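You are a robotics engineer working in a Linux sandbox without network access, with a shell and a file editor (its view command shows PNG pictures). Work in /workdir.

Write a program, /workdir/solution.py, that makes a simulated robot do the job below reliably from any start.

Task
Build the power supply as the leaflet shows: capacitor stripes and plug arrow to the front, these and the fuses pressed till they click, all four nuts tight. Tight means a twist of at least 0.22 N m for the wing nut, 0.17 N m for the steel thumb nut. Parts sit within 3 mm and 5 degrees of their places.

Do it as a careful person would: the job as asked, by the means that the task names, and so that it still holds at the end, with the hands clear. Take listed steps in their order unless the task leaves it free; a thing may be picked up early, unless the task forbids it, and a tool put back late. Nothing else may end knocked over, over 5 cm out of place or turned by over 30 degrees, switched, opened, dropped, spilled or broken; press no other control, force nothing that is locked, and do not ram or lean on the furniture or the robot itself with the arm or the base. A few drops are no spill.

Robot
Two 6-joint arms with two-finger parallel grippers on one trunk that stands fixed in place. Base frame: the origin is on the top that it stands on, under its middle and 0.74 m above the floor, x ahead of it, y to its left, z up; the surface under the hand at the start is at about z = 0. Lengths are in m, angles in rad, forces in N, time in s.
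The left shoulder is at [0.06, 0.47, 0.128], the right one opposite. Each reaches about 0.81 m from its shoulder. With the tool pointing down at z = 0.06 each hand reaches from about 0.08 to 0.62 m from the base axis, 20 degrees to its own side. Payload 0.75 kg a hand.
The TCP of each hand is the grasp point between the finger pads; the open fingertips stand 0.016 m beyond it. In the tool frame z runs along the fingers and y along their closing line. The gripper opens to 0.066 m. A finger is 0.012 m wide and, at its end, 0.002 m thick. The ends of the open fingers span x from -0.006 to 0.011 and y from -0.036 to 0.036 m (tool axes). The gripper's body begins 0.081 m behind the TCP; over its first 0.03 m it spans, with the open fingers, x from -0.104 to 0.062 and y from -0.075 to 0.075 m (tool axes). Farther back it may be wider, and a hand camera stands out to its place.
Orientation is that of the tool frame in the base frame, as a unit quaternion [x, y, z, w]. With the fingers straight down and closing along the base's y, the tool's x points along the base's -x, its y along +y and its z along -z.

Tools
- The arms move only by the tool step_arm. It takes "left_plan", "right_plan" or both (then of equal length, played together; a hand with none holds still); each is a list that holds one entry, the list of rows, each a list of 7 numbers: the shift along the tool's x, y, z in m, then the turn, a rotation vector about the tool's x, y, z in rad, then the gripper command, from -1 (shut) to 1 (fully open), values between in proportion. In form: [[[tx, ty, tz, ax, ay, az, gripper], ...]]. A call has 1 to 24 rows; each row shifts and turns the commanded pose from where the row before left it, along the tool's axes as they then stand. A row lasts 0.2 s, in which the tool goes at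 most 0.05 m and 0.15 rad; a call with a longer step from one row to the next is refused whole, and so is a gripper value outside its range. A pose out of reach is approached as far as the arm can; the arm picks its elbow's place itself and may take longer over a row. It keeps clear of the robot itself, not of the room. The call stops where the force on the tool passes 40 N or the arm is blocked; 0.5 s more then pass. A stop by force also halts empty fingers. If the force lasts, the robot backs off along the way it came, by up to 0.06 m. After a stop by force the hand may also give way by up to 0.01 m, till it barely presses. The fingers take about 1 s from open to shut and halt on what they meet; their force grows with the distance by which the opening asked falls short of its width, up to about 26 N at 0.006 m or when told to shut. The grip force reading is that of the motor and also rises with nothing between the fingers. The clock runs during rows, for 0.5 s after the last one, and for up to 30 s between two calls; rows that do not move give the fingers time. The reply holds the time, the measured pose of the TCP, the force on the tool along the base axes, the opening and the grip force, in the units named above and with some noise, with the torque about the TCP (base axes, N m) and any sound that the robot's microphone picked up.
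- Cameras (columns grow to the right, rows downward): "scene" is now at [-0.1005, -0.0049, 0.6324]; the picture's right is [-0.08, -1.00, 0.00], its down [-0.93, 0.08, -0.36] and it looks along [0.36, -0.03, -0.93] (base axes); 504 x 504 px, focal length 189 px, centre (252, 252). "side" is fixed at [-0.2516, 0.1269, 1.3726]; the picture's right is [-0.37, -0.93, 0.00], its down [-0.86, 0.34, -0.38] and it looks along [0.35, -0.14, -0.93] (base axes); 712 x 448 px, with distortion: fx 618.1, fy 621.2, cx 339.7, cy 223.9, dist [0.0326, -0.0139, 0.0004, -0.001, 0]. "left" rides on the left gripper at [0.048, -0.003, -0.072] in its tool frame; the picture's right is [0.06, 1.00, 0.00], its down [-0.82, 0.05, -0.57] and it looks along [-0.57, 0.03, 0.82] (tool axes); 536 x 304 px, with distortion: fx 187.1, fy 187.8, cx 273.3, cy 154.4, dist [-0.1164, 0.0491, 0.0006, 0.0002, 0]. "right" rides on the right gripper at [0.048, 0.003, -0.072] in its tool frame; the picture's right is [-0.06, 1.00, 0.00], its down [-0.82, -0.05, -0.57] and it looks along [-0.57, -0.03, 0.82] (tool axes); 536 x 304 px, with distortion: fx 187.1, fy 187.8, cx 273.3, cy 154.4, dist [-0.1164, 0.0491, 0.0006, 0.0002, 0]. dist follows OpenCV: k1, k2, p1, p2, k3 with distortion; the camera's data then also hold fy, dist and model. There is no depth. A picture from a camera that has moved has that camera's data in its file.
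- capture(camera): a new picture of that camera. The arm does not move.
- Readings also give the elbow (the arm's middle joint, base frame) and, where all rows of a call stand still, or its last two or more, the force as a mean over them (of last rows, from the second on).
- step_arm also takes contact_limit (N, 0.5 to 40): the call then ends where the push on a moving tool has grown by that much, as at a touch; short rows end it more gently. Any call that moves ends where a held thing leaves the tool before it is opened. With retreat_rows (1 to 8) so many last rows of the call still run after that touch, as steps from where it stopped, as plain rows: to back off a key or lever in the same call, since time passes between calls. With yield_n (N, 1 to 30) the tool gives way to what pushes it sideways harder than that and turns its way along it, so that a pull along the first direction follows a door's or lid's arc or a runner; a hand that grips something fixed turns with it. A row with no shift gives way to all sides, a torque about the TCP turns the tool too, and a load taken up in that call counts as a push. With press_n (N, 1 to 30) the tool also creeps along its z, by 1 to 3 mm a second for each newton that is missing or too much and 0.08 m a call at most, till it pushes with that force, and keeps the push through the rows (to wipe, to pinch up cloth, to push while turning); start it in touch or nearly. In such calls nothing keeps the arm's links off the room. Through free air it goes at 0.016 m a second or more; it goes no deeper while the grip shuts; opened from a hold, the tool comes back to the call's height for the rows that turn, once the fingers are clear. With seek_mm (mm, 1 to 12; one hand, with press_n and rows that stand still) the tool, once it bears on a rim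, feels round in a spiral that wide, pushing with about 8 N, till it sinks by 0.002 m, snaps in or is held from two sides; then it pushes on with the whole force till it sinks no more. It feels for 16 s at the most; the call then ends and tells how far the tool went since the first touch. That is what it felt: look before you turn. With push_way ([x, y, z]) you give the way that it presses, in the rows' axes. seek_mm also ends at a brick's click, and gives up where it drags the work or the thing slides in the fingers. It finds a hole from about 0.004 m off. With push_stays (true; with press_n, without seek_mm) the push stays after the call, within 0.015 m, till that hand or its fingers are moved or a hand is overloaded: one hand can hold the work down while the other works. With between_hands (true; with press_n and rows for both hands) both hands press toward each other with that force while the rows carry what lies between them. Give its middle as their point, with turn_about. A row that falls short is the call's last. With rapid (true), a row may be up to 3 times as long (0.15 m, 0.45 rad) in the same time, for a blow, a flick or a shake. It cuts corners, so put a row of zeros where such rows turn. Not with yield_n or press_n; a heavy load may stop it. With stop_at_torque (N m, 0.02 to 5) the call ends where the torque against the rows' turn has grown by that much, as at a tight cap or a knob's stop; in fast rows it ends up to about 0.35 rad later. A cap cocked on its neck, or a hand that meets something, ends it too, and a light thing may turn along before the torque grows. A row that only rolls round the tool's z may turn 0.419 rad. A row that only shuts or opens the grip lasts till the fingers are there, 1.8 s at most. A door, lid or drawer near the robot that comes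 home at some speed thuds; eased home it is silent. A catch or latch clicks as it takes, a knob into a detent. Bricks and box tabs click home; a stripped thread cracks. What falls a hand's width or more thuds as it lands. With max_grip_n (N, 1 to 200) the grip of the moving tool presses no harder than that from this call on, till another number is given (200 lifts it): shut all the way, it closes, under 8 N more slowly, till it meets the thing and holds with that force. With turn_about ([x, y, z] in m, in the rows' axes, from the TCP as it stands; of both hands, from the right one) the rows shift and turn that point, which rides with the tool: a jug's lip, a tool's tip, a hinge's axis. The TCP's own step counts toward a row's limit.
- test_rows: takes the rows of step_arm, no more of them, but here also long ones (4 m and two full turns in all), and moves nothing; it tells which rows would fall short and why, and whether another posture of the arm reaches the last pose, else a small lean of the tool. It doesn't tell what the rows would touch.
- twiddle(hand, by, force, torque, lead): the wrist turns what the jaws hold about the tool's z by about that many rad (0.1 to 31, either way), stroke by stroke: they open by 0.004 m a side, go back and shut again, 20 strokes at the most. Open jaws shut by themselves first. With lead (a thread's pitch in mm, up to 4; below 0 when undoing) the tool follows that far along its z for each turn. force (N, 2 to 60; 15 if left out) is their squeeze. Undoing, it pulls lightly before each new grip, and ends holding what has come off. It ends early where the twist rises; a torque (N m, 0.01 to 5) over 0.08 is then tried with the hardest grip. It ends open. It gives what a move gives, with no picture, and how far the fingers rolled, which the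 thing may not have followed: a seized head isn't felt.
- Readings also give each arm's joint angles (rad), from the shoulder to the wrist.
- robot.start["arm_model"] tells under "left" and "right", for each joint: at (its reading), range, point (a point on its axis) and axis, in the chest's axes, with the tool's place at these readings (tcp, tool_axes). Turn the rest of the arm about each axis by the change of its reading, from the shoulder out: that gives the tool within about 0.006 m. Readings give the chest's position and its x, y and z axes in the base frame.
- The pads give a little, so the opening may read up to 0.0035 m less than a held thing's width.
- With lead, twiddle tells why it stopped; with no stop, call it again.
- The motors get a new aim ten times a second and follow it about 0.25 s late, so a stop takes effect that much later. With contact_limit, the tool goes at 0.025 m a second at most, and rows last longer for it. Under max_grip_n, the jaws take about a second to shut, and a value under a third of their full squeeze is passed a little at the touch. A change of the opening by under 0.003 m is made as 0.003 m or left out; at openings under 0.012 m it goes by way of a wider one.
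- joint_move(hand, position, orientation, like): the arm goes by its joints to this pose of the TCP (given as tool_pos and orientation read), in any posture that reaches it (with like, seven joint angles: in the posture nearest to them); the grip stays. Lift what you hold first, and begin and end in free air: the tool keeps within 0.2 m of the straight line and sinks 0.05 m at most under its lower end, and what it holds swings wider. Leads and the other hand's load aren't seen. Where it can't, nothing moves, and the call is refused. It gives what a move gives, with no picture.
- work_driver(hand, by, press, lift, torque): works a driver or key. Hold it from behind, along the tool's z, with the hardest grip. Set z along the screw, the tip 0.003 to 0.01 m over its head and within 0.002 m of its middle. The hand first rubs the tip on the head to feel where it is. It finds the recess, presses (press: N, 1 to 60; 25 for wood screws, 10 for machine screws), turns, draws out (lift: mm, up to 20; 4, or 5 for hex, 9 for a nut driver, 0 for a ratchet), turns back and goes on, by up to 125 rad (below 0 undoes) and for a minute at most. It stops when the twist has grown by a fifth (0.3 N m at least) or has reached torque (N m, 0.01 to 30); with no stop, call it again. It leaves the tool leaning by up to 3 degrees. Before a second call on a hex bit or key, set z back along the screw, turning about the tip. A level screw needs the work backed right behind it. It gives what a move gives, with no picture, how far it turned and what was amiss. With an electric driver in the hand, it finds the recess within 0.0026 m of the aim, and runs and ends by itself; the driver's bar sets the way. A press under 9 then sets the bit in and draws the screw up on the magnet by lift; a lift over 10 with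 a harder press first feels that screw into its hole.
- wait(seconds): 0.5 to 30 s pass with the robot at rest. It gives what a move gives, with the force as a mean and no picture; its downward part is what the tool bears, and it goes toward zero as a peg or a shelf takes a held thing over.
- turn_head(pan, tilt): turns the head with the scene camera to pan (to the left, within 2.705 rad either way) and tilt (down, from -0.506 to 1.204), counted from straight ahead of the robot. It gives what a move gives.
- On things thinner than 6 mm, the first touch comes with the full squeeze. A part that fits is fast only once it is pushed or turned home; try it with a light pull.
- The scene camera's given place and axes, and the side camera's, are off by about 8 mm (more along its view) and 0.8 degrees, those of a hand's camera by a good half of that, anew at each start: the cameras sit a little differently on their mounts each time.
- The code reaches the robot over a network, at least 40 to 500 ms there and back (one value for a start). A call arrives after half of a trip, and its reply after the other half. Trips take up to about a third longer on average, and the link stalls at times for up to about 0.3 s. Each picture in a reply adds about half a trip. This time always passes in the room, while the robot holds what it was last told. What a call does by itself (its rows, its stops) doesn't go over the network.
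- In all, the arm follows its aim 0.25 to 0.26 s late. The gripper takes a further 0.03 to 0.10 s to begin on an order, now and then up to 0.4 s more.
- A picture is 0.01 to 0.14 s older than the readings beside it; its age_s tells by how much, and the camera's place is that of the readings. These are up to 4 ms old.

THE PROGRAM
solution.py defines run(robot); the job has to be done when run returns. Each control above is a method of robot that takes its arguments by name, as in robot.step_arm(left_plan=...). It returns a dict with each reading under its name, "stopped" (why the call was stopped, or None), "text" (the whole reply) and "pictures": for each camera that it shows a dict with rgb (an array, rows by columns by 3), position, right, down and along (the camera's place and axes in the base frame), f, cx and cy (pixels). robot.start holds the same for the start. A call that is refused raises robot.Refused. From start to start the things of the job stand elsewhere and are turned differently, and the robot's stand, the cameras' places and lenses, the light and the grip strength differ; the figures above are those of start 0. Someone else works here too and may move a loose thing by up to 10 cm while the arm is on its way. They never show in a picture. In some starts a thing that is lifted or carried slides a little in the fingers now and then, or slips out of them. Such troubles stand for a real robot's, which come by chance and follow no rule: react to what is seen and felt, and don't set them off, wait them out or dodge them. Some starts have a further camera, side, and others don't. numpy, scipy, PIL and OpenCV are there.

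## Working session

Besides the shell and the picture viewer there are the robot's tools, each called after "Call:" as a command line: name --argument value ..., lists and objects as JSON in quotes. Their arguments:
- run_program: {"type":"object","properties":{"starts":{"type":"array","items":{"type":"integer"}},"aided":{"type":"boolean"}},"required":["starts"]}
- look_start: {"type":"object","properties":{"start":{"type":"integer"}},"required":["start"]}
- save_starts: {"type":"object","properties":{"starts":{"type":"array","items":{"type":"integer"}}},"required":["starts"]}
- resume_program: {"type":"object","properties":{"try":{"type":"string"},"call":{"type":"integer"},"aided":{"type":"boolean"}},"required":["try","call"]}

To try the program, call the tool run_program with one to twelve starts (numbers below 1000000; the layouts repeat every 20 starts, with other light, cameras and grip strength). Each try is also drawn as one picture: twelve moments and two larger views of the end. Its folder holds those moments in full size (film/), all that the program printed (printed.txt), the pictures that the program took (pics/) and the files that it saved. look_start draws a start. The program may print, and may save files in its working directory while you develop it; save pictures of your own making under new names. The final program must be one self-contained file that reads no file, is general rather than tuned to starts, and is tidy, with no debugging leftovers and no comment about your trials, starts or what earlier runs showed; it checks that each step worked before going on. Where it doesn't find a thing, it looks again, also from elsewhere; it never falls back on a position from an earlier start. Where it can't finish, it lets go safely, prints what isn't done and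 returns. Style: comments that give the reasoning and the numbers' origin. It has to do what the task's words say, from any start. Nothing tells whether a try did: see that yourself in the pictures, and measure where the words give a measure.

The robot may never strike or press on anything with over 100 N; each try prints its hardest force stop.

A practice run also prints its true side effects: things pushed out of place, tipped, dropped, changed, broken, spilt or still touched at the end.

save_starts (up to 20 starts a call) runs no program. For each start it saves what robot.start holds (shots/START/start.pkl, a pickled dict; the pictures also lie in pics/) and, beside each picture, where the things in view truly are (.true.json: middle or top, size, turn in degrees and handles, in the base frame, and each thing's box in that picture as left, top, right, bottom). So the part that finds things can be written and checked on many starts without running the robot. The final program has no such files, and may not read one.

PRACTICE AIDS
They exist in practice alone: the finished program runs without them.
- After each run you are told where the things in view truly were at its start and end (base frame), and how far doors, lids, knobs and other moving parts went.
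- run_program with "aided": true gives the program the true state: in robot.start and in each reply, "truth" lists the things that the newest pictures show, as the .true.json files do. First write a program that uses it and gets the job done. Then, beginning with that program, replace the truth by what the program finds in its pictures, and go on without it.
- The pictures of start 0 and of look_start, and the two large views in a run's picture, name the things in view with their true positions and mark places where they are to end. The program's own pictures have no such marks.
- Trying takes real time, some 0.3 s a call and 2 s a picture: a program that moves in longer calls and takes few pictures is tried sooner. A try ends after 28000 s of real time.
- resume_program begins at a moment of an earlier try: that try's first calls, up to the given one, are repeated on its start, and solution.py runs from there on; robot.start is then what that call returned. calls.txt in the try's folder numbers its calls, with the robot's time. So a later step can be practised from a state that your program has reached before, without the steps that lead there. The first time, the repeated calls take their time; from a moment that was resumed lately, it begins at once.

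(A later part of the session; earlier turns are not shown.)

Call:
run_program --starts '[87,88,89,90,91,92,93,94,95,96,97,98]'

```text
start 87: the program ran to its end; ended at 1176 s after 728 calls; force stops 0; side effects: none; picture: runs/029_start87/film.png
truly, at the start (base frame, m): red rubber pad middle [0.327, 0.235, 0.016], turned -90.0 degrees; ring transformer middle [0.203, 0.24, 0.019], turned -90.0 degrees; clamp disc middle [0.32, 0.323, 0.016], turned -90.0 degrees; red rubber pad middle [0.327, 0.153, 0.016], turned -90.0 degrees; ring transformer middle [0.203, 0.153, 0.019], turned -90.0 degrees; clamp disc middle [0.21, 0.323, 0.016], turned -90.0 degrees; white spacer middle [0.28, -0.175, 0.012], turned -90.0 degrees; white spacer middle [0.235, -0.175, 0.012], turned -90.0 degrees; white spacer middle [0.28, -0.223, 0.012], turned -90.0 degrees; white spacer middle [0.235, -0.223, 0.012], turned -90.0 degrees; regulator board middle [0.307, -0.33, 0.031], turned -90.0 degrees; wing nut middle [0.268, 0.277, 0.014], turned -78.0 degrees; wing nut middle [0.268, 0.195, 0.014], turned -103.0 degrees; steel thumb nut middle [0.185, -0.173, 0.012], turned -90.0 degrees; steel thumb nut middle [0.185, -0.227, 0.012], turned -90.0 degrees; blue capacitor middle [0.337, -0.173, 0.025], turned -55.0 degrees
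truly, at the end (base frame, m): red rubber pad middle [0.228, 0.057, 0.015], turned -90.0 degrees; ring transformer middle [0.228, 0.057, 0.031], turned -90.0 degrees; clamp disc middle [0.301, 0.056, 0.046], turned -90.0 degrees; red rubber pad middle [0.303, 0.056, 0.015], turned -90.0 degrees; ring transformer middle [0.302, 0.056, 0.031], turned -91.0 degrees; clamp disc middle [0.229, 0.057, 0.046], turned -90.0 degrees; white spacer middle [0.212, -0.002, 0.021], turned -45.0 degrees; white spacer middle [0.212, -0.107, 0.021], turned -90.0 degrees; white spacer middle [0.318, -0.108, 0.021], turned -90.0 degrees; white spacer middle [0.318, -0.002, 0.021], turned -75.0 degrees; regulator board middle [0.265, -0.054, 0.044], turned -90.0 degrees; wing nut middle [0.302, 0.056, 0.056], turned 79.0 degrees; wing nut middle [0.228, 0.057, 0.056], turned -112.0 degrees; steel thumb nut middle [0.212, -0.001, 0.037], turned 132.0 degrees; steel thumb nut middle [0.318, -0.108, 0.037], turned 116.0 degrees; blue capacitor middle [0.295, -0.076, 0.05], turned -91.0 degrees
Trying again: the plug is no longer where it was
The power supply is built.
end 728 1175.8 57

start 88: the program ran to its end; ended at 1134 s after 712 calls; force stops 0; side effects: none; picture: runs/029_start88/film.png
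truly, at the start (base frame, m): red rubber pad middle [0.327, 0.235, 0.016], turned -90.0 degrees; ring transformer middle [0.203, 0.24, 0.019], turned -90.0 degrees; clamp disc middle [0.32, 0.323, 0.016], turned -90.0 degrees; red rubber pad middle [0.327, 0.153, 0.016], turned -90.0 degrees; ring transformer middle [0.203, 0.153, 0.019], turned -90.0 degrees; clamp disc middle [0.21, 0.323, 0.016], turned -90.0 degrees; white spacer middle [0.28, -0.175, 0.012], turned -90.0 degrees; white spacer middle [0.235, -0.175, 0.012], turned -90.0 degrees; white spacer middle [0.28, -0.223, 0.012], turned -90.0 degrees; white spacer middle [0.235, -0.223, 0.012], turned -90.0 degrees; regulator board middle [0.307, -0.33, 0.031], turned -90.0 degrees; wing nut middle [0.268, 0.277, 0.014], turned -78.0 degrees; wing nut middle [0.268, 0.195, 0.014], turned -103.0 degrees; steel thumb nut middle [0.185, -0.173, 0.012], turned -90.0 degrees; steel thumb nut middle [0.185, -0.227, 0.012], turned -90.0 degrees; blue capacitor middle [0.337, -0.173, 0.025], turned -55.0 degrees
truly, at the end (base frame, m): red rubber pad middle [0.228, 0.056, 0.015], turned -91.0 degrees; ring transformer middle [0.302, 0.055, 0.031], turned -91.0 degrees; clamp disc middle [0.228, 0.056, 0.046], turned -91.0 degrees; red rubber pad middle [0.302, 0.056, 0.015], turned -91.0 degrees; ring transformer middle [0.228, 0.055, 0.031], turned -91.0 degrees; clamp disc middle [0.302, 0.056, 0.046], turned -91.0 degrees; white spacer middle [0.212, -0.002, 0.021], turned -106.0 degrees; white spacer middle [0.212, -0.109, 0.021], turned -91.0 degrees; white spacer middle [0.318, -0.109, 0.021], turned -91.0 degrees; white spacer middle [0.318, -0.003, 0.021], turned -76.0 degrees; regulator board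 middle [0.266, -0.056, 0.044], turned -90.0 degrees; wing nut middle [0.302, 0.056, 0.056], turned 67.0 degrees; wing nut middle [0.228, 0.056, 0.056], turned -112.0 degrees; steel thumb nut middle [0.212, -0.002, 0.037], turned 116.0 degrees; steel thumb nut middle [0.318, -0.108, 0.037], turned 106.0 degrees; blue capacitor middle [0.296, -0.078, 0.05], turned -91.0 degrees
The power supply is built.
end 712 1134.0 48

start 89: the program ran to its end; ended at 1326 s after 937 calls; force stops 0; side effects: none; picture: runs/029_start89/film.png
truly, at the start (base frame, m): red rubber pad middle [0.327, 0.235, 0.016], turned -90.0 degrees; ring transformer middle [0.203, 0.24, 0.019], turned -90.0 degrees; clamp disc middle [0.32, 0.323, 0.016], turned -90.0 degrees; red rubber pad middle [0.327, 0.153, 0.016], turned -90.0 degrees; ring transformer middle [0.203, 0.153, 0.019], turned -90.0 degrees; clamp disc middle [0.21, 0.323, 0.016], turned -90.0 degrees; white spacer middle [0.28, -0.175, 0.012], turned -90.0 degrees; white spacer middle [0.235, -0.175, 0.012], turned -90.0 degrees; white spacer middle [0.28, -0.223, 0.012], turned -90.0 degrees; white spacer middle [0.235, -0.223, 0.012], turned -90.0 degrees; regulator board middle [0.307, -0.33, 0.031], turned -90.0 degrees; wing nut middle [0.268, 0.277, 0.014], turned -78.0 degrees; wing nut middle [0.268, 0.195, 0.014], turned -103.0 degrees; steel thumb nut middle [0.185, -0.173, 0.012], turned -90.0 degrees; steel thumb nut middle [0.185, -0.227, 0.012], turned -90.0 degrees; blue capacitor middle [0.337, -0.173, 0.025], turned -55.0 degrees
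truly, at the end (base frame, m): red rubber pad middle [0.229, 0.055, 0.015], turned -90.0 degrees; ring transformer middle [0.228, 0.056, 0.031], turned -90.0 degrees; clamp disc middle [0.229, 0.056, 0.046], turned -90.0 degrees; red rubber pad middle [0.301, 0.055, 0.015], turned -90.0 degrees; ring transformer middle [0.301, 0.055, 0.031], turned -90.0 degrees; clamp disc middle [0.302, 0.055, 0.046], turned -90.0 degrees; white spacer middle [0.318, -0.108, 0.021], turned -90.0 degrees; white spacer middle [0.212, -0.003, 0.021], turned -105.0 degrees; white spacer middle [0.318, -0.003, 0.021], turned -75.0 degrees; white spacer middle [0.212, -0.108, 0.021], turned -89.0 degrees; regulator board middle [0.265, -0.055, 0.044], turned -90.0 degrees; wing nut middle [0.302, 0.056, 0.056], turned 80.0 degrees; wing nut middle [0.228, 0.056, 0.056], turned -117.0 degrees; steel thumb nut middle [0.212, -0.002, 0.037], turned 117.0 degrees; steel thumb nut middle [0.318, -0.108, 0.037], turned 102.0 degrees; blue capacitor middle [0.295, -0.077, 0.05], turned -90.0 degrees
Trying again: the fuse did not click
Trying again: the fuse did not click
Trying again: the fuse did not go down to its seat
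The power supply is built.
end 937 1325.8 57

start 90: the program ran to its end; ended at 1022 s after 702 calls; force stops 0; side effects: none; picture: runs/029_start90/film.png
truly, at the start (base frame, m): red rubber pad middle [0.327, 0.235, 0.016], turned -90.0 degrees; ring transformer middle [0.203, 0.24, 0.019], turned -90.0 degrees; clamp disc middle [0.32, 0.323, 0.016], turned -90.0 degrees; red rubber pad middle [0.327, 0.153, 0.016], turned -90.0 degrees; ring transformer middle [0.203, 0.153, 0.019], turned -90.0 degrees; clamp disc middle [0.21, 0.323, 0.016], turned -90.0 degrees; white spacer middle [0.28, -0.175, 0.012], turned -90.0 degrees; white spacer middle [0.235, -0.175, 0.012], turned -90.0 degrees; white spacer middle [0.28, -0.223, 0.012], turned -90.0 degrees; white spacer middle [0.235, -0.223, 0.012], turned -90.0 degrees; regulator board middle [0.307, -0.33, 0.031], turned -90.0 degrees; wing nut middle [0.268, 0.277, 0.014], turned -78.0 degrees; wing nut middle [0.268, 0.195, 0.014], turned -103.0 degrees; steel thumb nut middle [0.185, -0.173, 0.012], turned -90.0 degrees; steel thumb nut middle [0.185, -0.227, 0.012], turned -90.0 degrees; blue capacitor middle [0.337, -0.173, 0.025], turned -55.0 degrees
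truly, at the end (base frame, m): red rubber pad middle [0.302, 0.055, 0.015], turned -91.0 degrees; ring transformer middle [0.302, 0.056, 0.031], turned -91.0 degrees; clamp disc middle [0.228, 0.057, 0.046], turned -89.0 degrees; red rubber pad middle [0.228, 0.056, 0.015], turned -91.0 degrees; ring transformer middle [0.229, 0.055, 0.031], turned -92.0 degrees; clamp disc middle [0.303, 0.057, 0.046], turned -74.0 degrees; white spacer middle [0.318, -0.108, 0.021], turned -90.0 degrees; white spacer middle [0.318, -0.001, 0.021], turned -106.0 degrees; white spacer middle [0.212, -0.002, 0.021], turned -104.0 degrees; white spacer middle [0.211, -0.107, 0.021], turned -90.0 degrees; regulator board middle [0.266, -0.055, 0.044], turned -90.0 degrees; wing nut middle [0.302, 0.056, 0.056], turned 70.0 degrees; wing nut middle [0.228, 0.056, 0.056], turned -114.0 degrees; steel thumb nut middle [0.318, -0.108, 0.037], turned 102.0 degrees; steel thumb nut middle [0.212, -0.002, 0.037], turned 124.0 degrees; blue capacitor middle [0.296, -0.033, 0.05], turned -91.0 degrees
The power supply is built.
end 702 1022.0 57

start 91: the program ran to its end; ended at 1207 s after 710 calls; force stops 1, the hardest at 40 N; side effects: none; picture: runs/029_start91/film.png
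truly, at the start (base frame, m): red rubber pad middle [0.327, 0.235, 0.016], turned -90.0 degrees; ring transformer middle [0.203, 0.24, 0.019], turned -90.0 degrees; clamp disc middle [0.32, 0.323, 0.016], turned -90.0 degrees; red rubber pad middle [0.327, 0.153, 0.016], turned -90.0 degrees; ring transformer middle [0.203, 0.153, 0.019], turned -90.0 degrees; clamp disc middle [0.21, 0.323, 0.016], turned -90.0 degrees; white spacer middle [0.28, -0.175, 0.012], turned -90.0 degrees; white spacer middle [0.235, -0.175, 0.012], turned -90.0 degrees; white spacer middle [0.28, -0.223, 0.012], turned -90.0 degrees; white spacer middle [0.235, -0.223, 0.012], turned -90.0 degrees; regulator board middle [0.307, -0.33, 0.031], turned -90.0 degrees; wing nut middle [0.268, 0.277, 0.014], turned -78.0 degrees; wing nut middle [0.268, 0.195, 0.014], turned -103.0 degrees; steel thumb nut middle [0.185, -0.173, 0.012], turned -90.0 degrees; steel thumb nut middle [0.185, -0.227, 0.012], turned -90.0 degrees; blue capacitor middle [0.337, -0.173, 0.025], turned -55.0 degrees
truly, at the end (base frame, m): red rubber pad middle [0.229, 0.057, 0.015], turned -89.0 degrees; ring transformer middle [0.229, 0.055, 0.031], turned -90.0 degrees; clamp disc middle [0.229, 0.056, 0.046], turned -90.0 degrees; red rubber pad middle [0.302, 0.056, 0.015], turned -90.0 degrees; ring transformer middle [0.302, 0.056, 0.031], turned -90.0 degrees; clamp disc middle [0.302, 0.057, 0.046], turned -57.0 degrees; white spacer middle [0.212, -0.107, 0.021], turned -72.0 degrees; white spacer middle [0.212, -0.002, 0.021], turned -102.0 degrees; white spacer middle [0.318, -0.107, 0.021], turned -90.0 degrees; white spacer middle [0.319, -0.001, 0.021], turned -75.0 degrees; regulator board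 middle [0.265, -0.054, 0.044], turned -90.0 degrees; wing nut middle [0.302, 0.056, 0.056], turned 67.0 degrees; wing nut middle [0.228, 0.056, 0.056], turned -117.0 degrees; steel thumb nut middle [0.318, -0.108, 0.037], turned 116.0 degrees; steel thumb nut middle [0.212, -0.002, 0.037], turned 140.0 degrees; blue capacitor middle [0.295, -0.032, 0.05], turned -91.0 degrees
Trying again: the hand was stopped in row 3 (left hand): the force on the tool passed its limit at 40 N (the readings are from after the stop); the commanded pose is now the measured one
The power supply is built.
end 710 1206.7 48

start 92: the program ran to its end; ended at 1304 s after 807 calls; force stops 0; side effects: none; picture: runs/029_start92/film.png
truly, at the start (base frame, m): red rubber pad middle [0.327, 0.235, 0.016], turned -90.0 degrees; ring transformer middle [0.203, 0.24, 0.019], turned -90.0 degrees; clamp disc middle [0.32, 0.323, 0.016], turned -90.0 degrees; red rubber pad middle [0.327, 0.153, 0.016], turned -90.0 degrees; ring transformer middle [0.203, 0.153, 0.019], turned -90.0 degrees; clamp disc middle [0.21, 0.323, 0.016], turned -90.0 degrees; white spacer middle [0.28, -0.175, 0.012], turned -90.0 degrees; white spacer middle [0.235, -0.175, 0.012], turned -90.0 degrees; white spacer middle [0.28, -0.223, 0.012], turned -90.0 degrees; white spacer middle [0.235, -0.223, 0.012], turned -90.0 degrees; regulator board middle [0.307, -0.33, 0.031], turned -90.0 degrees; wing nut middle [0.268, 0.277, 0.014], turned -78.0 degrees; wing nut middle [0.268, 0.195, 0.014], turned -103.0 degrees; steel thumb nut middle [0.185, -0.173, 0.012], turned -90.0 degrees; steel thumb nut middle [0.185, -0.227, 0.012], turned -90.0 degrees; blue capacitor middle [0.337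, -0.173, 0.025], turned -55.0 degrees
truly, at the end (base frame, m): red rubber pad middle [0.228, 0.057, 0.015], turned -90.0 degrees; ring transformer middle [0.229, 0.056, 0.031], turned -90.0 degrees; clamp disc middle [0.228, 0.056, 0.046], turned -90.0 degrees; red rubber pad middle [0.302, 0.055, 0.015], turned -90.0 degrees; ring transformer middle [0.301, 0.056, 0.031], turned -90.0 degrees; clamp disc middle [0.302, 0.057, 0.046], turned -100.0 degrees; white spacer middle [0.211, -0.108, 0.021], turned -90.0 degrees; white spacer middle [0.212, -0.002, 0.021], turned -104.0 degrees; white spacer middle [0.318, -0.002, 0.021], turned -75.0 degrees; white spacer middle [0.317, -0.108, 0.021], turned -90.0 degrees; regulator board middle [0.265, -0.055, 0.044], turned -90.0 degrees; wing nut middle [0.302, 0.056, 0.056], turned 85.0 degrees; wing nut middle [0.228, 0.056, 0.056], turned -113.0 degrees; steel thumb nut middle [0.318, -0.108, 0.037], turned -95.0 degrees; steel thumb nut middle [0.212, -0.002, 0.037], turned 119.0 degrees; blue capacitor middle [0.295, -0.077, 0.05], turned -90.0 degrees
Trying again: the hand was stopped in row 1 (right hand): the held thing left the tool; the commanded pose is now the measured one
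Trying again: the hand was stopped in row 1 (right hand): the held thing left the tool; the commanded pose is now the measured one
The power supply is built.
end 807 1303.7 67

start 93: the program ran to its end; ended at 1214 s after 706 calls; force stops 0; side effects: none; picture: runs/029_start93/film.png
truly, at the start (base frame, m): red rubber pad middle [0.327, 0.235, 0.016], turned -90.0 degrees; ring transformer middle [0.203, 0.24, 0.019], turned -90.0 degrees; clamp disc middle [0.32, 0.323, 0.016], turned -90.0 degrees; red rubber pad middle [0.327, 0.153, 0.016], turned -90.0 degrees; ring transformer middle [0.203, 0.153, 0.019], turned -90.0 degrees; clamp disc middle [0.21, 0.323, 0.016], turned -90.0 degrees; white spacer middle [0.28, -0.175, 0.012], turned -90.0 degrees; white spacer middle [0.235, -0.175, 0.012], turned -90.0 degrees; white spacer middle [0.28, -0.223, 0.012], turned -90.0 degrees; white spacer middle [0.235, -0.223, 0.012], turned -90.0 degrees; regulator board middle [0.307, -0.33, 0.031], turned -90.0 degrees; wing nut middle [0.268, 0.277, 0.014], turned -78.0 degrees; wing nut middle [0.268, 0.195, 0.014], turned -103.0 degrees; steel thumb nut middle [0.185, -0.173, 0.012], turned -90.0 degrees; steel thumb nut middle [0.185, -0.227, 0.012], turned -90.0 degrees; blue capacitor middle [0.337, -0.173, 0.025], turned -55.0 degrees
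truly, at the end (base frame, m): red rubber pad middle [0.229, 0.056, 0.015], turned -90.0 degrees; ring transformer middle [0.228, 0.056, 0.031], turned -90.0 degrees; clamp disc middle [0.302, 0.056, 0.046], turned -91.0 degrees; red rubber pad middle [0.302, 0.056, 0.015], turned -90.0 degrees; ring transformer middle [0.301, 0.057, 0.031], turned -91.0 degrees; clamp disc middle [0.229, 0.057, 0.046], turned -91.0 degrees; white spacer middle [0.318, -0.107, 0.021], turned -91.0 degrees; white spacer middle [0.318, -0.001, 0.021], turned -76.0 degrees; white spacer middle [0.212, -0.001, 0.021], turned -134.0 degrees; white spacer middle [0.212, -0.107, 0.021], turned -91.0 degrees; regulator board middle [0.265, -0.055, 0.044], turned -90.0 degrees; wing nut middle [0.302, 0.057, 0.056], turned 81.0 degrees; wing nut middle [0.228, 0.057, 0.056], turned -113.0 degrees; steel thumb nut middle [0.318, -0.107, 0.037], turned 86.0 degrees; steel thumb nut middle [0.212, -0.001, 0.037], turned 113.0 degrees; blue capacitor middle [0.295, -0.077, 0.05], turned -90.0 degrees
Trying again: the hand was stopped in row 1 (right hand): the held thing left the tool; the commanded pose is now the measured one
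The power supply is built.
end 706 1213.9 59

start 94: the program ran to its end; ended at 1015 s after 695 calls; force stops 0; side effects: none; picture: runs/029_start94/film.png
truly, at the start (base frame, m): red rubber pad middle [0.327, 0.235, 0.016], turned -90.0 degrees; ring transformer middle [0.203, 0.24, 0.019], turned -90.0 degrees; clamp disc middle [0.32, 0.323, 0.016], turned -90.0 degrees; red rubber pad middle [0.327, 0.153, 0.016], turned -90.0 degrees; ring transformer middle [0.203, 0.153, 0.019], turned -90.0 degrees; clamp disc middle [0.21, 0.323, 0.016], turned -90.0 degrees; white spacer middle [0.28, -0.175, 0.012], turned -90.0 degrees; white spacer middle [0.235, -0.175, 0.012], turned -90.0 degrees; white spacer middle [0.28, -0.223, 0.012], turned -90.0 degrees; white spacer middle [0.235, -0.223, 0.012], turned -90.0 degrees; regulator board middle [0.307, -0.33, 0.031], turned -90.0 degrees; wing nut middle [0.268, 0.277, 0.014], turned -78.0 degrees; wing nut middle [0.268, 0.195, 0.014], turned -103.0 degrees; steel thumb nut middle [0.185, -0.173, 0.012], turned -90.0 degrees; steel thumb nut middle [0.185, -0.227, 0.012], turned -90.0 degrees; blue capacitor middle [0.337, -0.173, 0.025], turned -55.0 degrees
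truly, at the end (base frame, m): red rubber pad middle [0.301, 0.057, 0.015], turned -103.0 degrees; ring transformer middle [0.229, 0.057, 0.031], turned -91.0 degrees; clamp disc middle [0.302, 0.056, 0.046], turned -90.0 degrees; red rubber pad middle [0.229, 0.056, 0.015], turned -90.0 degrees; ring transformer middle [0.301, 0.056, 0.031], turned -90.0 degrees; clamp disc middle [0.229, 0.056, 0.046], turned -91.0 degrees; white spacer middle [0.212, -0.002, 0.021], turned -105.0 degrees; white spacer middle [0.318, -0.107, 0.021], turned -61.0 degrees; white spacer middle [0.318, -0.002, 0.021], turned -73.0 degrees; white spacer middle [0.212, -0.107, 0.021], turned -58.0 degrees; regulator board middle [0.265, -0.055, 0.044], turned -90.0 degrees; wing nut middle [0.302, 0.056, 0.056], turned 70.0 degrees; wing nut middle [0.228, 0.056, 0.056], turned -115.0 degrees; steel thumb nut middle [0.212, -0.002, 0.037], turned 121.0 degrees; steel thumb nut middle [0.318, -0.108, 0.037], turned 105.0 degrees; blue capacitor middle [0.295, -0.077, 0.05], turned -90.0 degrees
The power supply is built.
end 695 1014.7 48

start 95: the program ran to its end; ended at 1204 s after 687 calls; force stops 0; side effects: none; picture: runs/029_start95/film.png
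truly, at the start (base frame, m): red rubber pad middle [0.327, 0.235, 0.016], turned -90.0 degrees; ring transformer middle [0.203, 0.24, 0.019], turned -90.0 degrees; clamp disc middle [0.32, 0.323, 0.016], turned -90.0 degrees; red rubber pad middle [0.327, 0.153, 0.016], turned -90.0 degrees; ring transformer middle [0.203, 0.153, 0.019], turned -90.0 degrees; clamp disc middle [0.21, 0.323, 0.016], turned -90.0 degrees; white spacer middle [0.28, -0.175, 0.012], turned -90.0 degrees; white spacer middle [0.235, -0.175, 0.012], turned -90.0 degrees; white spacer middle [0.28, -0.223, 0.012], turned -90.0 degrees; white spacer middle [0.235, -0.223, 0.012], turned -90.0 degrees; regulator board middle [0.307, -0.33, 0.031], turned -90.0 degrees; wing nut middle [0.268, 0.277, 0.014], turned -78.0 degrees; wing nut middle [0.268, 0.195, 0.014], turned -103.0 degrees; steel thumb nut middle [0.185, -0.173, 0.012], turned -90.0 degrees; steel thumb nut middle [0.185, -0.227, 0.012], turned -90.0 degrees; blue capacitor middle [0.337, -0.173, 0.025], turned -55.0 degrees
truly, at the end (base frame, m): red rubber pad middle [0.229, 0.056, 0.015], turned -89.0 degrees; ring transformer middle [0.228, 0.056, 0.031], turned -88.0 degrees; clamp disc middle [0.229, 0.056, 0.046], turned -81.0 degrees; red rubber pad middle [0.303, 0.055, 0.015], turned -91.0 degrees; ring transformer middle [0.302, 0.055, 0.031], turned -92.0 degrees; clamp disc middle [0.301, 0.055, 0.046], turned -83.0 degrees; white spacer middle [0.318, -0.002, 0.021], turned -57.0 degrees; white spacer middle [0.318, -0.108, 0.021], turned -89.0 degrees; white spacer middle [0.212, -0.108, 0.021], turned -89.0 degrees; white spacer middle [0.212, -0.003, 0.021], turned -104.0 degrees; regulator board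 middle [0.265, -0.056, 0.044], turned -90.0 degrees; wing nut middle [0.302, 0.056, 0.056], turned 82.0 degrees; wing nut middle [0.228, 0.056, 0.056], turned -116.0 degrees; steel thumb nut middle [0.318, -0.108, 0.037], turned 93.0 degrees; steel thumb nut middle [0.212, -0.002, 0.037], turned 121.0 degrees; blue capacitor middle [0.295, -0.078, 0.05], turned -90.0 degrees
The power supply is built.
end 687 1204.2 50

start 96: the program ran to its end; ended at 1066 s after 699 calls; force stops 0; side effects: none; picture: runs/029_start96/film.png
truly, at the start (base frame, m): red rubber pad middle [0.327, 0.235, 0.016], turned -90.0 degrees; ring transformer middle [0.203, 0.24, 0.019], turned -90.0 degrees; clamp disc middle [0.32, 0.323, 0.016], turned -90.0 degrees; red rubber pad middle [0.327, 0.153, 0.016], turned -90.0 degrees; ring transformer middle [0.203, 0.153, 0.019], turned -90.0 degrees; clamp disc middle [0.21, 0.323, 0.016], turned -90.0 degrees; white spacer middle [0.28, -0.175, 0.012], turned -90.0 degrees; white spacer middle [0.235, -0.175, 0.012], turned -90.0 degrees; white spacer middle [0.28, -0.223, 0.012], turned -90.0 degrees; white spacer middle [0.235, -0.223, 0.012], turned -90.0 degrees; regulator board middle [0.307, -0.33, 0.031], turned -90.0 degrees; wing nut middle [0.268, 0.277, 0.014], turned -78.0 degrees; wing nut middle [0.268, 0.195, 0.014], turned -103.0 degrees; steel thumb nut middle [0.185, -0.173, 0.012], turned -90.0 degrees; steel thumb nut middle [0.185, -0.227, 0.012], turned -90.0 degrees; blue capacitor middle [0.337, -0.173, 0.025], turned -55.0 degrees
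truly, at the end (base frame, m): red rubber pad middle [0.229, 0.057, 0.015], turned -90.0 degrees; ring transformer middle [0.228, 0.057, 0.031], turned -90.0 degrees; clamp disc middle [0.229, 0.057, 0.046], turned -90.0 degrees; red rubber pad middle [0.302, 0.057, 0.015], turned -90.0 degrees; ring transformer middle [0.303, 0.056, 0.031], turned -90.0 degrees; clamp disc middle [0.301, 0.057, 0.046], turned -90.0 degrees; white spacer middle [0.212, -0.001, 0.021], turned -105.0 degrees; white spacer middle [0.318, -0.002, 0.021], turned -90.0 degrees; white spacer middle [0.212, -0.107, 0.021], turned -90.0 degrees; white spacer middle [0.318, -0.107, 0.021], turned -90.0 degrees; regulator board middle [0.265, -0.054, 0.044], turned -90.0 degrees; wing nut middle [0.302, 0.057, 0.056], turned 65.0 degrees; wing nut middle [0.228, 0.057, 0.056], turned -126.0 degrees; steel thumb nut middle [0.212, -0.001, 0.037], turned 116.0 degrees; steel thumb nut middle [0.318, -0.107, 0.037], turned 98.0 degrees; blue capacitor middle [0.295, -0.076, 0.05], turned -91.0 degrees
The power supply is built.
end 699 1066.2 49

start 97: the program ran to its end; ended at 1060 s after 697 calls; force stops 0; side effects: none; picture: runs/029_start97/film.png
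truly, at the start (base frame, m): red rubber pad middle [0.327, 0.235, 0.016], turned -90.0 degrees; ring transformer middle [0.203, 0.24, 0.019], turned -90.0 degrees; clamp disc middle [0.32, 0.323, 0.016], turned -90.0 degrees; red rubber pad middle [0.327, 0.153, 0.016], turned -90.0 degrees; ring transformer middle [0.203, 0.153, 0.019], turned -90.0 degrees; clamp disc middle [0.21, 0.323, 0.016], turned -90.0 degrees; white spacer middle [0.28, -0.175, 0.012], turned -90.0 degrees; white spacer middle [0.235, -0.175, 0.012], turned -90.0 degrees; white spacer middle [0.28, -0.223, 0.012], turned -90.0 degrees; white spacer middle [0.235, -0.223, 0.012], turned -90.0 degrees; regulator board middle [0.307, -0.33, 0.031], turned -90.0 degrees; wing nut middle [0.268, 0.277, 0.014], turned -78.0 degrees; wing nut middle [0.268, 0.195, 0.014], turned -103.0 degrees; steel thumb nut middle [0.185, -0.173, 0.012], turned -90.0 degrees; steel thumb nut middle [0.185, -0.227, 0.012], turned -90.0 degrees; blue capacitor middle [0.337, -0.173, 0.025], turned -55.0 degrees
truly, at the end (base frame, m): red rubber pad middle [0.303, 0.056, 0.015], turned -89.0 degrees; ring transformer middle [0.229, 0.056, 0.031], turned -89.0 degrees; clamp disc middle [0.229, 0.056, 0.046], turned -89.0 degrees; red rubber pad middle [0.229, 0.056, 0.015], turned -89.0 degrees; ring transformer middle [0.302, 0.056, 0.031], turned -89.0 degrees; clamp disc middle [0.302, 0.057, 0.046], turned -91.0 degrees; white spacer middle [0.213, -0.002, 0.021], turned -104.0 degrees; white spacer middle [0.214, -0.108, 0.021], turned -89.0 degrees; white spacer middle [0.319, -0.107, 0.021], turned -89.0 degrees; white spacer middle [0.319, -0.001, 0.021], turned -90.0 degrees; regulator board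 middle [0.267, -0.055, 0.044], turned -90.0 degrees; wing nut middle [0.303, 0.056, 0.056], turned 66.0 degrees; wing nut middle [0.229, 0.056, 0.056], turned -114.0 degrees; steel thumb nut middle [0.32, -0.108, 0.037], turned 104.0 degrees; steel thumb nut middle [0.213, -0.002, 0.037], turned 116.0 degrees; blue capacitor middle [0.297, -0.076, 0.05], turned -90.0 degrees
The power supply is built.
end 697 1060.3 48

start 98: the program ran to its end; ended at 1212 s after 712 calls; force stops 0; side effects: none; picture: runs/029_start98/film.png
truly, at the start (base frame, m): red rubber pad middle [0.327, 0.235, 0.016], turned -90.0 degrees; ring transformer middle [0.203, 0.24, 0.019], turned -90.0 degrees; clamp disc middle [0.32, 0.323, 0.016], turned -90.0 degrees; red rubber pad middle [0.327, 0.153, 0.016], turned -90.0 degrees; ring transformer middle [0.203, 0.153, 0.019], turned -90.0 degrees; clamp disc middle [0.21, 0.323, 0.016], turned -90.0 degrees; white spacer middle [0.28, -0.175, 0.012], turned -90.0 degrees; white spacer middle [0.235, -0.175, 0.012], turned -90.0 degrees; white spacer middle [0.28, -0.223, 0.012], turned -90.0 degrees; white spacer middle [0.235, -0.223, 0.012], turned -90.0 degrees; regulator board middle [0.307, -0.33, 0.031], turned -90.0 degrees; wing nut middle [0.268, 0.277, 0.014], turned -78.0 degrees; wing nut middle [0.268, 0.195, 0.014], turned -103.0 degrees; steel thumb nut middle [0.185, -0.173, 0.012], turned -90.0 degrees; steel thumb nut middle [0.185, -0.227, 0.012], turned -90.0 degrees; blue capacitor middle [0.337, -0.173, 0.025], turned -55.0 degrees
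truly, at the end (base frame, m): red rubber pad middle [0.229, 0.057, 0.015], turned -91.0 degrees; ring transformer middle [0.302, 0.056, 0.031], turned -91.0 degrees; clamp disc middle [0.229, 0.057, 0.046], turned -91.0 degrees; red rubber pad middle [0.302, 0.056, 0.015], turned -91.0 degrees; ring transformer middle [0.229, 0.057, 0.031], turned -91.0 degrees; clamp disc middle [0.302, 0.056, 0.046], turned -91.0 degrees; white spacer middle [0.213, -0.001, 0.021], turned -106.0 degrees; white spacer middle [0.212, -0.107, 0.021], turned -123.0 degrees; white spacer middle [0.318, -0.108, 0.021], turned -90.0 degrees; white spacer middle [0.319, -0.001, 0.021], turned -76.0 degrees; regulator board middle [0.266, -0.054, 0.044], turned -90.0 degrees; wing nut middle [0.302, 0.056, 0.056], turned 82.0 degrees; wing nut middle [0.228, 0.056, 0.056], turned -110.0 degrees; steel thumb nut middle [0.318, -0.108, 0.037], turned 104.0 degrees; steel thumb nut middle [0.212, -0.001, 0.037], turned 116.0 degrees; blue capacitor middle [0.296, -0.032, 0.05], turned -90.0 degrees
The power supply is built.
end 712 1212.1 47
```

```bash
cd /workdir; ls runs/029_start89; grep -n "===== fuse" -A130 runs/029_start89/said.txt | cut -c1-150 | sed -n 1,150p
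```

```text
calls.txt
film
film.png
log.pkl
pics
printed.txt
said.txt
solution.py
404:[578 882s] ===== fuse
405-[578 882s]   grip 0.0 [-0.2 -0.  -0. ] 5.95 2.59
406-[581 888s]   confirm True 0.31
407-[581 888s]   approach 0 [  0.47   2.83 -26.77]
408-[583 890s]   approach 1 [-0.02  1.12  1.08]
409-[583 890s]   confirm True 0.34
410-[585 892s]   taken 5.1 [2.03 0.   9.68] [1.06 0.02 9.68]
411-[587 894s]   height fuse 0.0 0.27 0.27
412-[587 894s]   lifted 6.0 [ 1.03 -0.04  9.69] [-0.    0.18  0.1 ]
413-[591 902s]   height fuse 0.0 0.14 0.14
414-[593 905s]   height fuse 0.0 0.31 0.31
415-[593 905s]   over True [ 2.15 -0.6   9.53]
416-[594 906s]   lower 0 [ 0.33 -0.39  4.96] [0. 1. 2.] 
417-[595 907s]   lower 0 [ 0.07 -0.16  3.76] [ 0. -2.  6.] STALL
418-[596 908s]   bear 7 [0.07 0.11 2.98] [ 1.  3. 10.]
419-[597 910s]    >> heard: snap
420-[597 910s]   bear 12 [ 0.07 -0.21  0.07] [ 1. -0. 14.]
421-[600 913s]   left True 0.4 0.34 [ 0.13 -0.12  0.31]
422:[600 913s] ===== fuse
423-[600 913s]   grip 3.14 [0. 0. 0.] 5.36 2.52
424-[604 921s]   confirm True 0.36
425-[604 921s]   approach 0 [  0.12  -1.39 -25.92]
426-[606 923s]   approach 1 [ 0.38 -0.31  0.16]
427-[606 923s]   confirm True 0.44
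428-[608 925s]   taken 5.1 [ 2.95  0.   10.72] [ 2.95  0.   10.72]
429-[610 928s]   height fuse 0.5 0.11 0.06
430-[610 928s]   lifted 5.1 [ 2.95  0.   10.72] [0. 0. 0.]
431-[614 936s]   height fuse 0.0 0.2 0.2
432-[616 938s]   height fuse 0.0 0.24 0.24
433-[616 938s]   over True [ 0.88  0.15 10.89]
434-[617 939s]   lower 0 [ 0.65 -0.76  6.74] [1. 1. 2.] 
435-[618 940s]   lower 0 [-0.11 -0.63  4.51] [-1. -2.  8.] 
436-[619 942s]   lower 0 [-0.11 -0.63  4.12] [-0. -2. 12.] STALL
437-[621 943s]   height fuse 0.0 0.25 0.25
438-[622 945s]   lower 1 [0.27 0.2  5.3 ] [0. 0. 1.] 
439-[623 946s]   lower 1 [-0.04  0.36  4.65] [-0. -2.  8.] STALL
440-[624 947s]   bear 7 [ 0.1  -0.    3.79] [ 1.  3. 12.]
441-[625 948s]   bear 12 [-0.19 -0.01  2.03] [-0. -1. 12.]
442-[628 952s]   left True 0.43 0.34 [ 0.95 -0.17  3.34]
443-[632 958s]   bear 16 [-0.03  0.49  3.61] [-1. -1. 17.]
444-[633 960s]   bear 23 [-0.03  0.49  3.61] [-0.  0. 22.]
445-[634 961s]   bear 30 [-0.12  0.41  3.6 ] [ 0.  1. 27.]
446-[640 968s]   bear 22 [-0.46 -0.21  3.42] [-2. -3. 23.]
447-[641 970s]   bear 29 [-0.46 -0.21  3.42] [-1. -3. 28.]
448-[642 971s]   bear 35 [-0.44 -0.22  3.41] [-2. -3. 32.]
449-[644 973s] MISHAP the fuse did not click
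450-[645 975s] free hand 0.0
451-[646 977s]   grip 0.0 [0. 0. 0.] -4.7 1.65
452-[648 979s]   confirm True 0.43
453-[648 979s]   approach 0 [  0.41  -0.67 -26.15]
454-[650 981s]   approach 1 [-1.11  1.65 -1.15]
455-[650 981s]   confirm True 0.46
456-[652 982s]   taken 5.1 [ 2.3   0.   12.05] [ 2.33  0.03 12.03]
457-[654 985s]   height fuse 0.0 0.26 0.26
458-[654 985s]   lifted 5.1 [ 2.4  -0.02 12.08] [ 0.02 -0.46  0.33]
459-[657 987s]   height fuse 0.0 0.3 0.3
460-[659 989s]   height fuse 0.0 0.31 0.31
461-[659 989s]   over True [-0.08 -0.3  10.16]
462-[660 991s]   lower 0 [ 0.35 -0.13  7.09] [-0.  0.  4.] 
463-[661 992s]   lower 0 [0.2  0.2  5.92] [-1. -1.  7.] STALL
464-[663 994s]   height fuse 0.0 0.37 0.37
465-[664 995s]   lower 1 [ 0.13 -0.84  7.27] [0. 1. 3.] 
466-[665 996s]   lower 1 [ 0.29 -0.41  5.72] [-0. -0.  6.] STALL
467-[667 998s]   height fuse 0.0 0.34 0.34
468-[668 999s]   lower 2 [ 0.54 -0.4   7.73] [-0.  1.  2.] 
469-[669 1001s]   lower 2 [ 0.39 -0.    6.49] [ 0. -0.  4.] STALL
470-[671 1002s]   height fuse 0.0 0.3 0.3
471-[672 1004s]   lower 3 [0.14 0.6  9.35] [1. 1. 1.] 
472-[673 1005s]   lower 3 [0.28 0.24 7.07] [1. 1. 3.] 
473-[674 1006s]   lower 3 [0.26 0.45 6.09] [ 0. -1.  5.] STALL
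474-[676 1008s]   height fuse 0.0 0.32 0.32
475-[677 1009s]   lower 4 [0.1  0.23 7.59] [2. 0. 2.] 
476-[678 1010s]   lower 4 [0.23 0.02 5.9 ] [-0. -0.  6.] 
477-[679 1012s]   lower 4 [0.08 0.53 5.27] [1. 0. 7.] STALL
478-[681 1013s]   height fuse 0.5 0.35 0.28
479-[682 1015s]   lower 5 [ 0.22 -1.11  7.39] [0. 1. 3.] 
480-[683 1016s]   lower 5 [ 0.29 -0.5   5.49] [1. 1. 6.] 
481-[684 1017s]   lower 5 [ 0.02 -0.21  4.83] [-0. -1.  8.] STALL
482-[686 1018s]   height fuse 0.5 0.35 0.31
483-[687 1020s]   lower 6 [0.12 0.34 7.19] [ 1. -0.  4.] 
484-[688 1021s]   lower 6 [0.11 0.69 5.47] [-0. -0.  7.] 
485-[689 1022s]   lower 6 [0.   0.84 5.02] [ 0. -0.  6.] STALL
486-[691 1024s]   height fuse 0.0 0.33 0.33
487-[692 1026s]   lower 7 [-0.2  -1.23  6.68] [1. 3. 3.] 
488-[693 1027s]   lower 7 [ 0.12 -1.11  5.58] [ 0. -1.  6.] STALL
489-[695 1028s]   height fuse 0.0 0.31 0.31
490-[696 1030s]   lower 8 [0.08 0.23 7.1 ] [1. 0. 4.] 
491-[697 1031s]   lower 8 [0.5  0.35 5.82] [0. 0. 6.] STALL
492-[699 1033s]   height fuse 0.0 0.32 0.32
493-[700 1034s]   lower 9 [ 0.23 -0.62  7.38] [2. 0. 2.] 
494-[701 1035s]   lower 9 [ 0.18 -0.23  5.99] [1. 0. 5.] STALL
495-[703 1037s]   height fuse 0.5 0.3 0.26
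496-[704 1038s]   lower 10 [-1.11 -1.26  7.8 ] [1. 3. 0.] 
497-[705 1040s]   lower 10 [-0.06 -1.48  6.23] [ 0. -1.  6.] STALL
498-[707 1041s]   height fuse 0.0 0.31 0.31
499-[708 1042s]   lower 11 [-0.94  1.89  8.82] [-1. -1.  1.] 
500-[709 1044s]   lower 11 [-0.04  1.57  6.47] [0. 2. 4.] 
501-[710 1045s]   lower 11 [-0.03  1.84  5.01] [ 0. -1.  7.] STALL
502-[712 1047s]   height fuse 0.0 0.35 0.35
503-[713 1048s]   lower 12 [ 0.22 -1.22  6.31] [2. 2. 0.] 
504-[714 1050s]   lower 12 [ 0.02 -1.25  4.91] [ 1. -1.  6.] STALL
505-[716 1051s]   height fuse 0.5 0.37 0.32
506-[717 1053s]   lower 13 [ 0.02 -0.23  7.12] [0. 0. 3.] 
507-[718 1054s]   lower 13 [ 0.09 -0.07  5.3 ] [ 2. -0.  7.] 
508-[719 1055s]   lower 13 [0.1  0.37 4.26] [-1. -2.  7.] STALL
509-[720 1057s]   bear 7 [0.15 0.46 4.23] [-2. -4. 10.]
510-[721 1058s]   bear 12 [0.08 0.47 3.63] [ 2.  3. 16.]
511-[724 1061s]   left True 0.44 0.36 [ 0.8  -0.14  3.4 ]
512-[727 1066s]   bear 16 [-0.79 -0.27  3.43] [-2. -4. 17.]
513-[728 1067s]   bear 23 [-0.75 -0.26  3.45] [-2. -3. 24.]
514-[729 1068s]   bear 30 [-0.75 -0.18  3.46] [-2. -2. 32.]
515-[735 1076s]   bear 22 [-0.52 -0.48  3.56] [-0. -0. 30.]
516-[736 1077s]   bear 29 [-0.53 -0.5   3.6 ] [-0. -1. 26.]
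517-[737 1078s]   bear 35 [-0.53 -0.5   3.6 ] [-1. -2. 31.]
518-[739 1080s] MISHAP the fuse did not click
519-[740 1082s] free hand 0.0
520-[741 1084s]   grip 0.0 [0. 0. 0.] -4.73 1.65
521-[743 1086s]   confirm True 0.44
522-[743 1086s]   approach 0 [ -0.03   0.19 -26.44]
523-[745 1088s]   approach 1 [-1.02  1.81 -1.  ]
524-[745 1088s]   confirm True 0.46
525-[747 1089s]   taken 5.1 [ 2.91  0.   11.67] [ 2.89  0.01 11.66]
526-[749 1091s]   height fuse 0.0 0.29 0.29
527-[749 1091s]   lifted 5.1 [ 2.92 -0.03 11.7 ] [ 0.   -0.17  0.12]
528-[752 1094s]   height fuse 0.0 0.31 0.31
529-[754 1096s]   height fuse 1.0 0.38 0.29
530-[754 1096s]   over True [ 0.21 -0.01 10.89]
531-[755 1097s]   lower 0 [ 0.05 -0.02  8.12] [0. 1. 4.] 
532-[756 1098s]   lower 0 [-0.03  0.22  6.  ] [-1. -2.  6.] 
533-[757 1100s]   lower 0 [-0.02  0.53  5.01] [-0. -2.  8.] STALL
534-[759 1101s]   height fuse 0.5 0.34 0.28
535-[760 1103s]   lower 1 [-0.03  0.5   7.48] [0. 2. 7.] 
536-[761 1104s]   lower 1 [-0.03  0.14  5.73] [-0. -0.  7.] 
537-[762 1105s]   lower 1 [-0.04  0.16  5.4 ] [-0. -2.  7.] STALL
538-[764 1107s]   height fuse 0.0 0.3 0.3
539-[765 1108s]   lower 2 [ 0.12 -0.1   8.91] [-1.  1.  1.] 
540-[766 1109s]   lower 2 [0.36 0.42 7.59] [-0. -1.  4.] STALL
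541-[768 1111s]   height fuse -0.5 0.32 0.27
542-[769 1112s]   lower 3 [-0.08  0.31  8.72] [-0.  2.  2.] 
543-[770 1114s]   lower 3 [0.16 0.8  6.95] [0. 0. 7.] 
544-[771 1115s]   lower 3 [-0.04  0.8   6.01] [-0.  0.  7.] STALL
545-[773 1116s]   height fuse 0.0 0.28 0.28
546-[774 1118s]   lower 4 [ 0.08 -0.95  8.19] [1. 1. 3.] 
547-[775 1119s]   lower 4 [ 0.03 -0.48  6.69] [0. 0. 6.] STALL
548-[777 1120s]   height fuse 0.0 0.3 0.3
549-[778 1122s]   lower 5 [ 0.03 -1.1   7.87] [2. 5. 2.] 
550-[779 1123s]   lower 5 [ 0.25 -0.91  7.09] [-1.  0.  6.] STALL
551-[781 1125s]   height fuse 0.0 0.26 0.26
552-[782 1126s]   lower 6 [0.08 0.83 9.49] [1. 1. 1.] 
```

```bash
cd /workdir && grep -n "MISHAP" -B22 -A25 runs/029_start91/said.txt | cut -c1-170
```

```text
180-[272 473s]   first stroke True [ 0.27 -0.45  5.59] 0.06 12.4 [-1.  1.  1.]
181-[274 477s]   approach 0 [ 1.79 -0.17 -2.68]
182-[276 479s]   approach 1 [ 0.09  0.75 -0.81]
183-[278 485s]   stroke 7.57 True [ 1.6   0.48 19.68] 0.05 12.4 12.4 [-1. -1. -7.]
184-[279 488s]   approach 0 [-0.96  2.27 -0.12]
185-[281 490s]   approach 1 [-0.98  0.56 -0.25]
186-[283 495s]   stroke 10.7 True [ 2.17  0.48 18.7 ] 0.07 12.4 12.4 [-2. -2. -8.]
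187-[284 498s]   approach 0 [-2.11  0.3  -0.22]
188-[286 500s]   approach 1 [ 0.1  -0.88 -0.24]
189-[288 505s]   stroke 13.84 True [ 1.4   0.34 17.92] 0.04 12.4 12.4 [-2. -0. -7.]
190-[289 508s]   approach 0 [-0.21  0.07  0.75]
191-[291 512s]   stroke 16.98 True [ 1.27  0.17 18.27] 0.02 12.4 12.4 [-1. -0. -1.]
192-[292 515s]   approach 0 [0.26 0.83 1.22]
193-[294 519s]   stroke 20.11 True [ 1.52  0.17 17.88] 0.06 12.4 12.4 [-0. -1. -2.]
194-[295 522s]   approach 0 [-0.07  1.27  1.52]
195-[297 526s]   stroke 23.24 True [ 1.63  0.23 17.66] 0.06 12.4 12.4 [ 0. -2.  1.]
196-[298 530s]   approach 0 [-0.11  1.39  2.  ]
197-[300 534s]   stroke 26.37 True [ 1.98  0.29 17.76] 0.11 12.4 12.4 [ 0. -1. -1.]
198-[301 537s]   approach 0 [0.13 1.39 1.92]
199-[303 541s]   stroke 29.5 True [ 1.19  0.34 17.65] 0.03 12.4 12.4 [ 0. -2.  0.]
200-[304 544s]   approach 0 [-0.22  1.16  2.53]
201-[305 545s]    >> stopped in row 3 (left hand): the force on the tool passed its limit at 40 N (the readings are from after the stop); the commanded pose is now the me
202:[305 545s] MISHAP the hand was stopped in row 3 (left hand): the force on the tool passed its limit at 40 N (the readings are from after the stop); the commanded pose
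203-[306 547s] free hand 44.5
204-[309 552s]   approach 0 [  0.31   2.13 -39.04]
205-[311 554s]   approach 1 [ 0.24 -0.32  0.9 ]
206-[313 559s]   stroke 7.56 True [ 1.14  0.3  18.04] 0.02 12.4 12.4 [-2.  0. -7.]
207-[314 562s]   approach 0 [-0.82 -0.83  0.04]
208-[316 566s]   stroke 10.69 True [ 2.09 -0.25 18.59] 0.08 12.4 12.4 [ 0. -1. -0.]
209-[317 569s]   approach 0 [-1.66 -0.07  0.99]
210-[319 571s]   approach 1 [-0.02  1.64  2.66]
211-[321 574s]   approach 2 [-0.17 -2.56 -1.49]
212-[323 576s]   approach 3 [-0.47 -1.2  -3.02]
213-[325 579s]   approach 4 [-0.43 -1.19 -0.39]
214-[327 583s]    >> stopped in row 8 (left hand): the torque grew by the amount asked; the commanded pose is now the measured one
215-[327 583s]   stroke 13.08 False [ 1.33  0.44 18.  ] -0.13 12.4 12.6 [ 2. -1.  3.]
216-[328 583s]   height wing nut 0.0 0.1 0.1
217-[329 586s]   approach 0 [ 1.07 -0.58  1.5 ]
218-[331 588s]   tighten 0.36 [0.09] 12.6 [ 0.97  0.42 18.1 ]
219-[332 590s]   tighten 0.36 [0.1] 12.6 [ 1.08  0.47 18.08]
220-[333 591s]   tighten 0.36 [0.2] 12.6 [ 1.17  0.45 18.09]
221-[334 592s]   tighten 0.36 [0.21] 12.6 [ 1.29  0.46 18.07]
222-[335 593s]   tighten 0.36 [0.24] 12.6 [ 1.37  0.46 18.05]
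223-[336 595s]   tighten 0.36 [0.25] 12.8 [ 1.45  0.43 18.04]
224-[337 596s]   tighten 0.36 [0.31] 12.8 [ 1.55  0.41 18.25]
225-[340 599s]   tighten 0.36 [0.35 0.34 0.29] 13.0 [ 1.66  0.48 18.23]
226-[343 602s]   tighten 0.36 [0.43 0.4  0.33] 13.0 [ 1.69  0.35 18.24]
227-[345 605s] ===== spacer
```

```bash
cd /workdir && cat dev/calls.py dev/crops.py; python3 dev/calls.py 029_start91 301 307 | cut -c1-600; sed -n 552,620p runs/029_start89/said.txt | grep -v "height fuse" | cut -c1-130 | tail -32
```

```text
import sys,pickle
s,L=pickle.load(open(f'/workdir/runs/{sys.argv[1]}/log.pkl','rb'))
for i in range(int(sys.argv[2]),min(len(L),int(sys.argv[3]))+1):
    n,k,o=L[i-1]
    if n=='capture':continue
    h='left' if 'left_plan' in k or k.get('hand')=='left' else 'right'
    print(i,n[:4],len(k.get(h+'_plan',[[]])[0]),o['time_s'],*[o[h+'_'+x] for x in('tool_pos','contact_force','torque','grip_width','gripper_force')],o['stopped'] or '')
import sys,os,pickle,cv2,numpy as np
def pics(run):
    d=f'/workdir/runs/{run}';s,L=pickle.load(open(d+'/log.pkl','rb'))
    P=sorted([f for f in os.listdir(d+'/pics') if f.endswith('png') and not f.startswith('000')],key=lambda f:int(f.split('_')[0]))
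    idx=[i+1 for i,e in enumerate(L) if e[2]['pictures']];P=P[len(P)-len(idx):]
    return s,L,{i:f'{d}/pics/{p}' for i,p in zip(idx,P)}
if __name__=='__main__':
    W=int(os.environ.get("W",60));Y0=int(os.environ.get("Y",155));ims=[];cols=int(os.environ.get('C',6))
    for a in sys.argv[1:]:
        if '_' in a:s,L,P=pics(a);continue
        n=int(a)
        while n not in P:n-=1
        o=cv2.imread(P[n])[::-1,::-1][Y0-W:Y0+W,263-W:263+W];o=cv2.resize(o,(240,240),interpolation=cv2.INTER_CUBIC);cv2.putText(o,str(n),(3,15),0,.5,(0,255,255),1);ims.append(o)
    while len(ims)%cols:ims.append(ims[0]*0)
    cv2.imwrite('/tmp/o.png',np.vstack([np.hstack(ims[i:i+cols]) for i in range(0,len(ims),cols)]))
301 step 9 536.6 [0.3026, 0.0669, 0.0695] [0.7, -1.2, -0.1] [0.11, 0.01, 0.0] 0.0445 0.1 
302 step 2 538.3 [0.3033, 0.066, 0.07] [-0.3, -1.2, 0.0] [-0.15, -0.08, 0.03] 0.0124 33.2 
303 step 8 540.8 [0.3014, 0.065, 0.0696] [0.5, -1.6, 0.0] [-0.22, -0.09, 0.03] 0.0124 32.7 
304 step 9 543.8 [0.303, 0.0669, 0.0689] [1.6, -3.6, 2.2] [0.02, 0.06, 0.0] 0.0445 0.1 
305 step 7 545.1 [0.3022, 0.0665, 0.0706] [0.5, -0.6, 1.5] [0.11, 0.02, -0.03] 0.0445 0.1 stopped in row 3 (left hand): the force on the tool passed its limit at 40 N (the readings are from after the stop); the commanded pose is now the measured one
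306 step 6 547.1 [0.3021, 0.0665, 0.0706] [0.8, -0.9, -0.1] [0.1, 0.03, -0.06] 0.0445 0.1 
307 step 5 549.1 [0.3014, 0.068, 0.1095] [0.3, -0.5, -1.9] [-0.08, -0.06, 0.02] 0.0545 0.1 
[841 1204s]   confirm True 0.4
[841 1204s]   approach 0 [ -0.15   0.16 -26.84]
[843 1206s]   approach 1 [-0.5   1.51 -1.55]
[843 1206s]   confirm True 0.42
[845 1208s]   taken 5.1 [ 2.47  0.   13.62] [ 2.67  0.12 13.64]
[847 1210s]   lifted 5.1 [ 2.68  0.13 13.7 ] [-0.    0.19  0.14]
[852 1217s]   over True [-0.04  0.92 10.91]
[853 1219s]   lower 0 [-0.67 -0.38  7.35] [1. 2. 2.] 
[854 1220s]   lower 0 [ 0.13 -0.18  4.42] [-1.  1.  2.] 
[855 1221s]   lower 0 [0.09 0.17 3.52] [-0. -1.  6.] STALL
[856 1223s]   bear 7 [-0.07 -0.06  2.76] [-2. -3.  8.]
[857 1224s]    >> heard: snap
[857 1224s]   bear 12 [-0.02  0.34 -0.2 ] [-0. -0. 12.]
[860 1228s]   left True 0.43 0.37 [ 0.52 -0.05  0.53]
[860 1228s] ===== capacitor
[860 1228s]   grip 0.0 [0. 0. 0.] 15.56 1.95
[864 1236s]   confirm True 0.46
[864 1236s]   approach 0 [  0.11   0.2  -35.51]
[866 1238s]   approach 1 [0.19 0.05 0.41]
[866 1238s]   confirm True 0.46
[868 1240s]   taken 23.4 [ 0.94  0.   38.56] [ 0.8   0.01 38.56]
[870 1242s]   height capacitor 0.0 0.55 0.55
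[870 1242s]   twist -179.8 [ 0.79 -0.02 38.66]
[870 1242s]   lifted 23.4 [ 0.78 -0.03 38.73] [-0.04  0.2  -0.48]
[873 1247s]   height capacitor 0.0 0.52 0.52
[873 1247s]   twist -179.68 [ 0.78 -0.07 38.82]
[875 1249s]   height capacitor 0.0 0.53 0.53
[875 1249s]   twist -179.71 [ 0.79 -0.08 38.84]
[875 1249s]   over True [-0.52  0.15  8.75]
[876 1251s]   lower 0 [-1.18 -0.38  5.26] [1. 1. 1.] 
[877 1252s]   lower 0 [ 0.15 -0.59  1.24] [-1.  0.  2.] 
[878 1252s]   height capacitor 0.0 0.53 0.53
```

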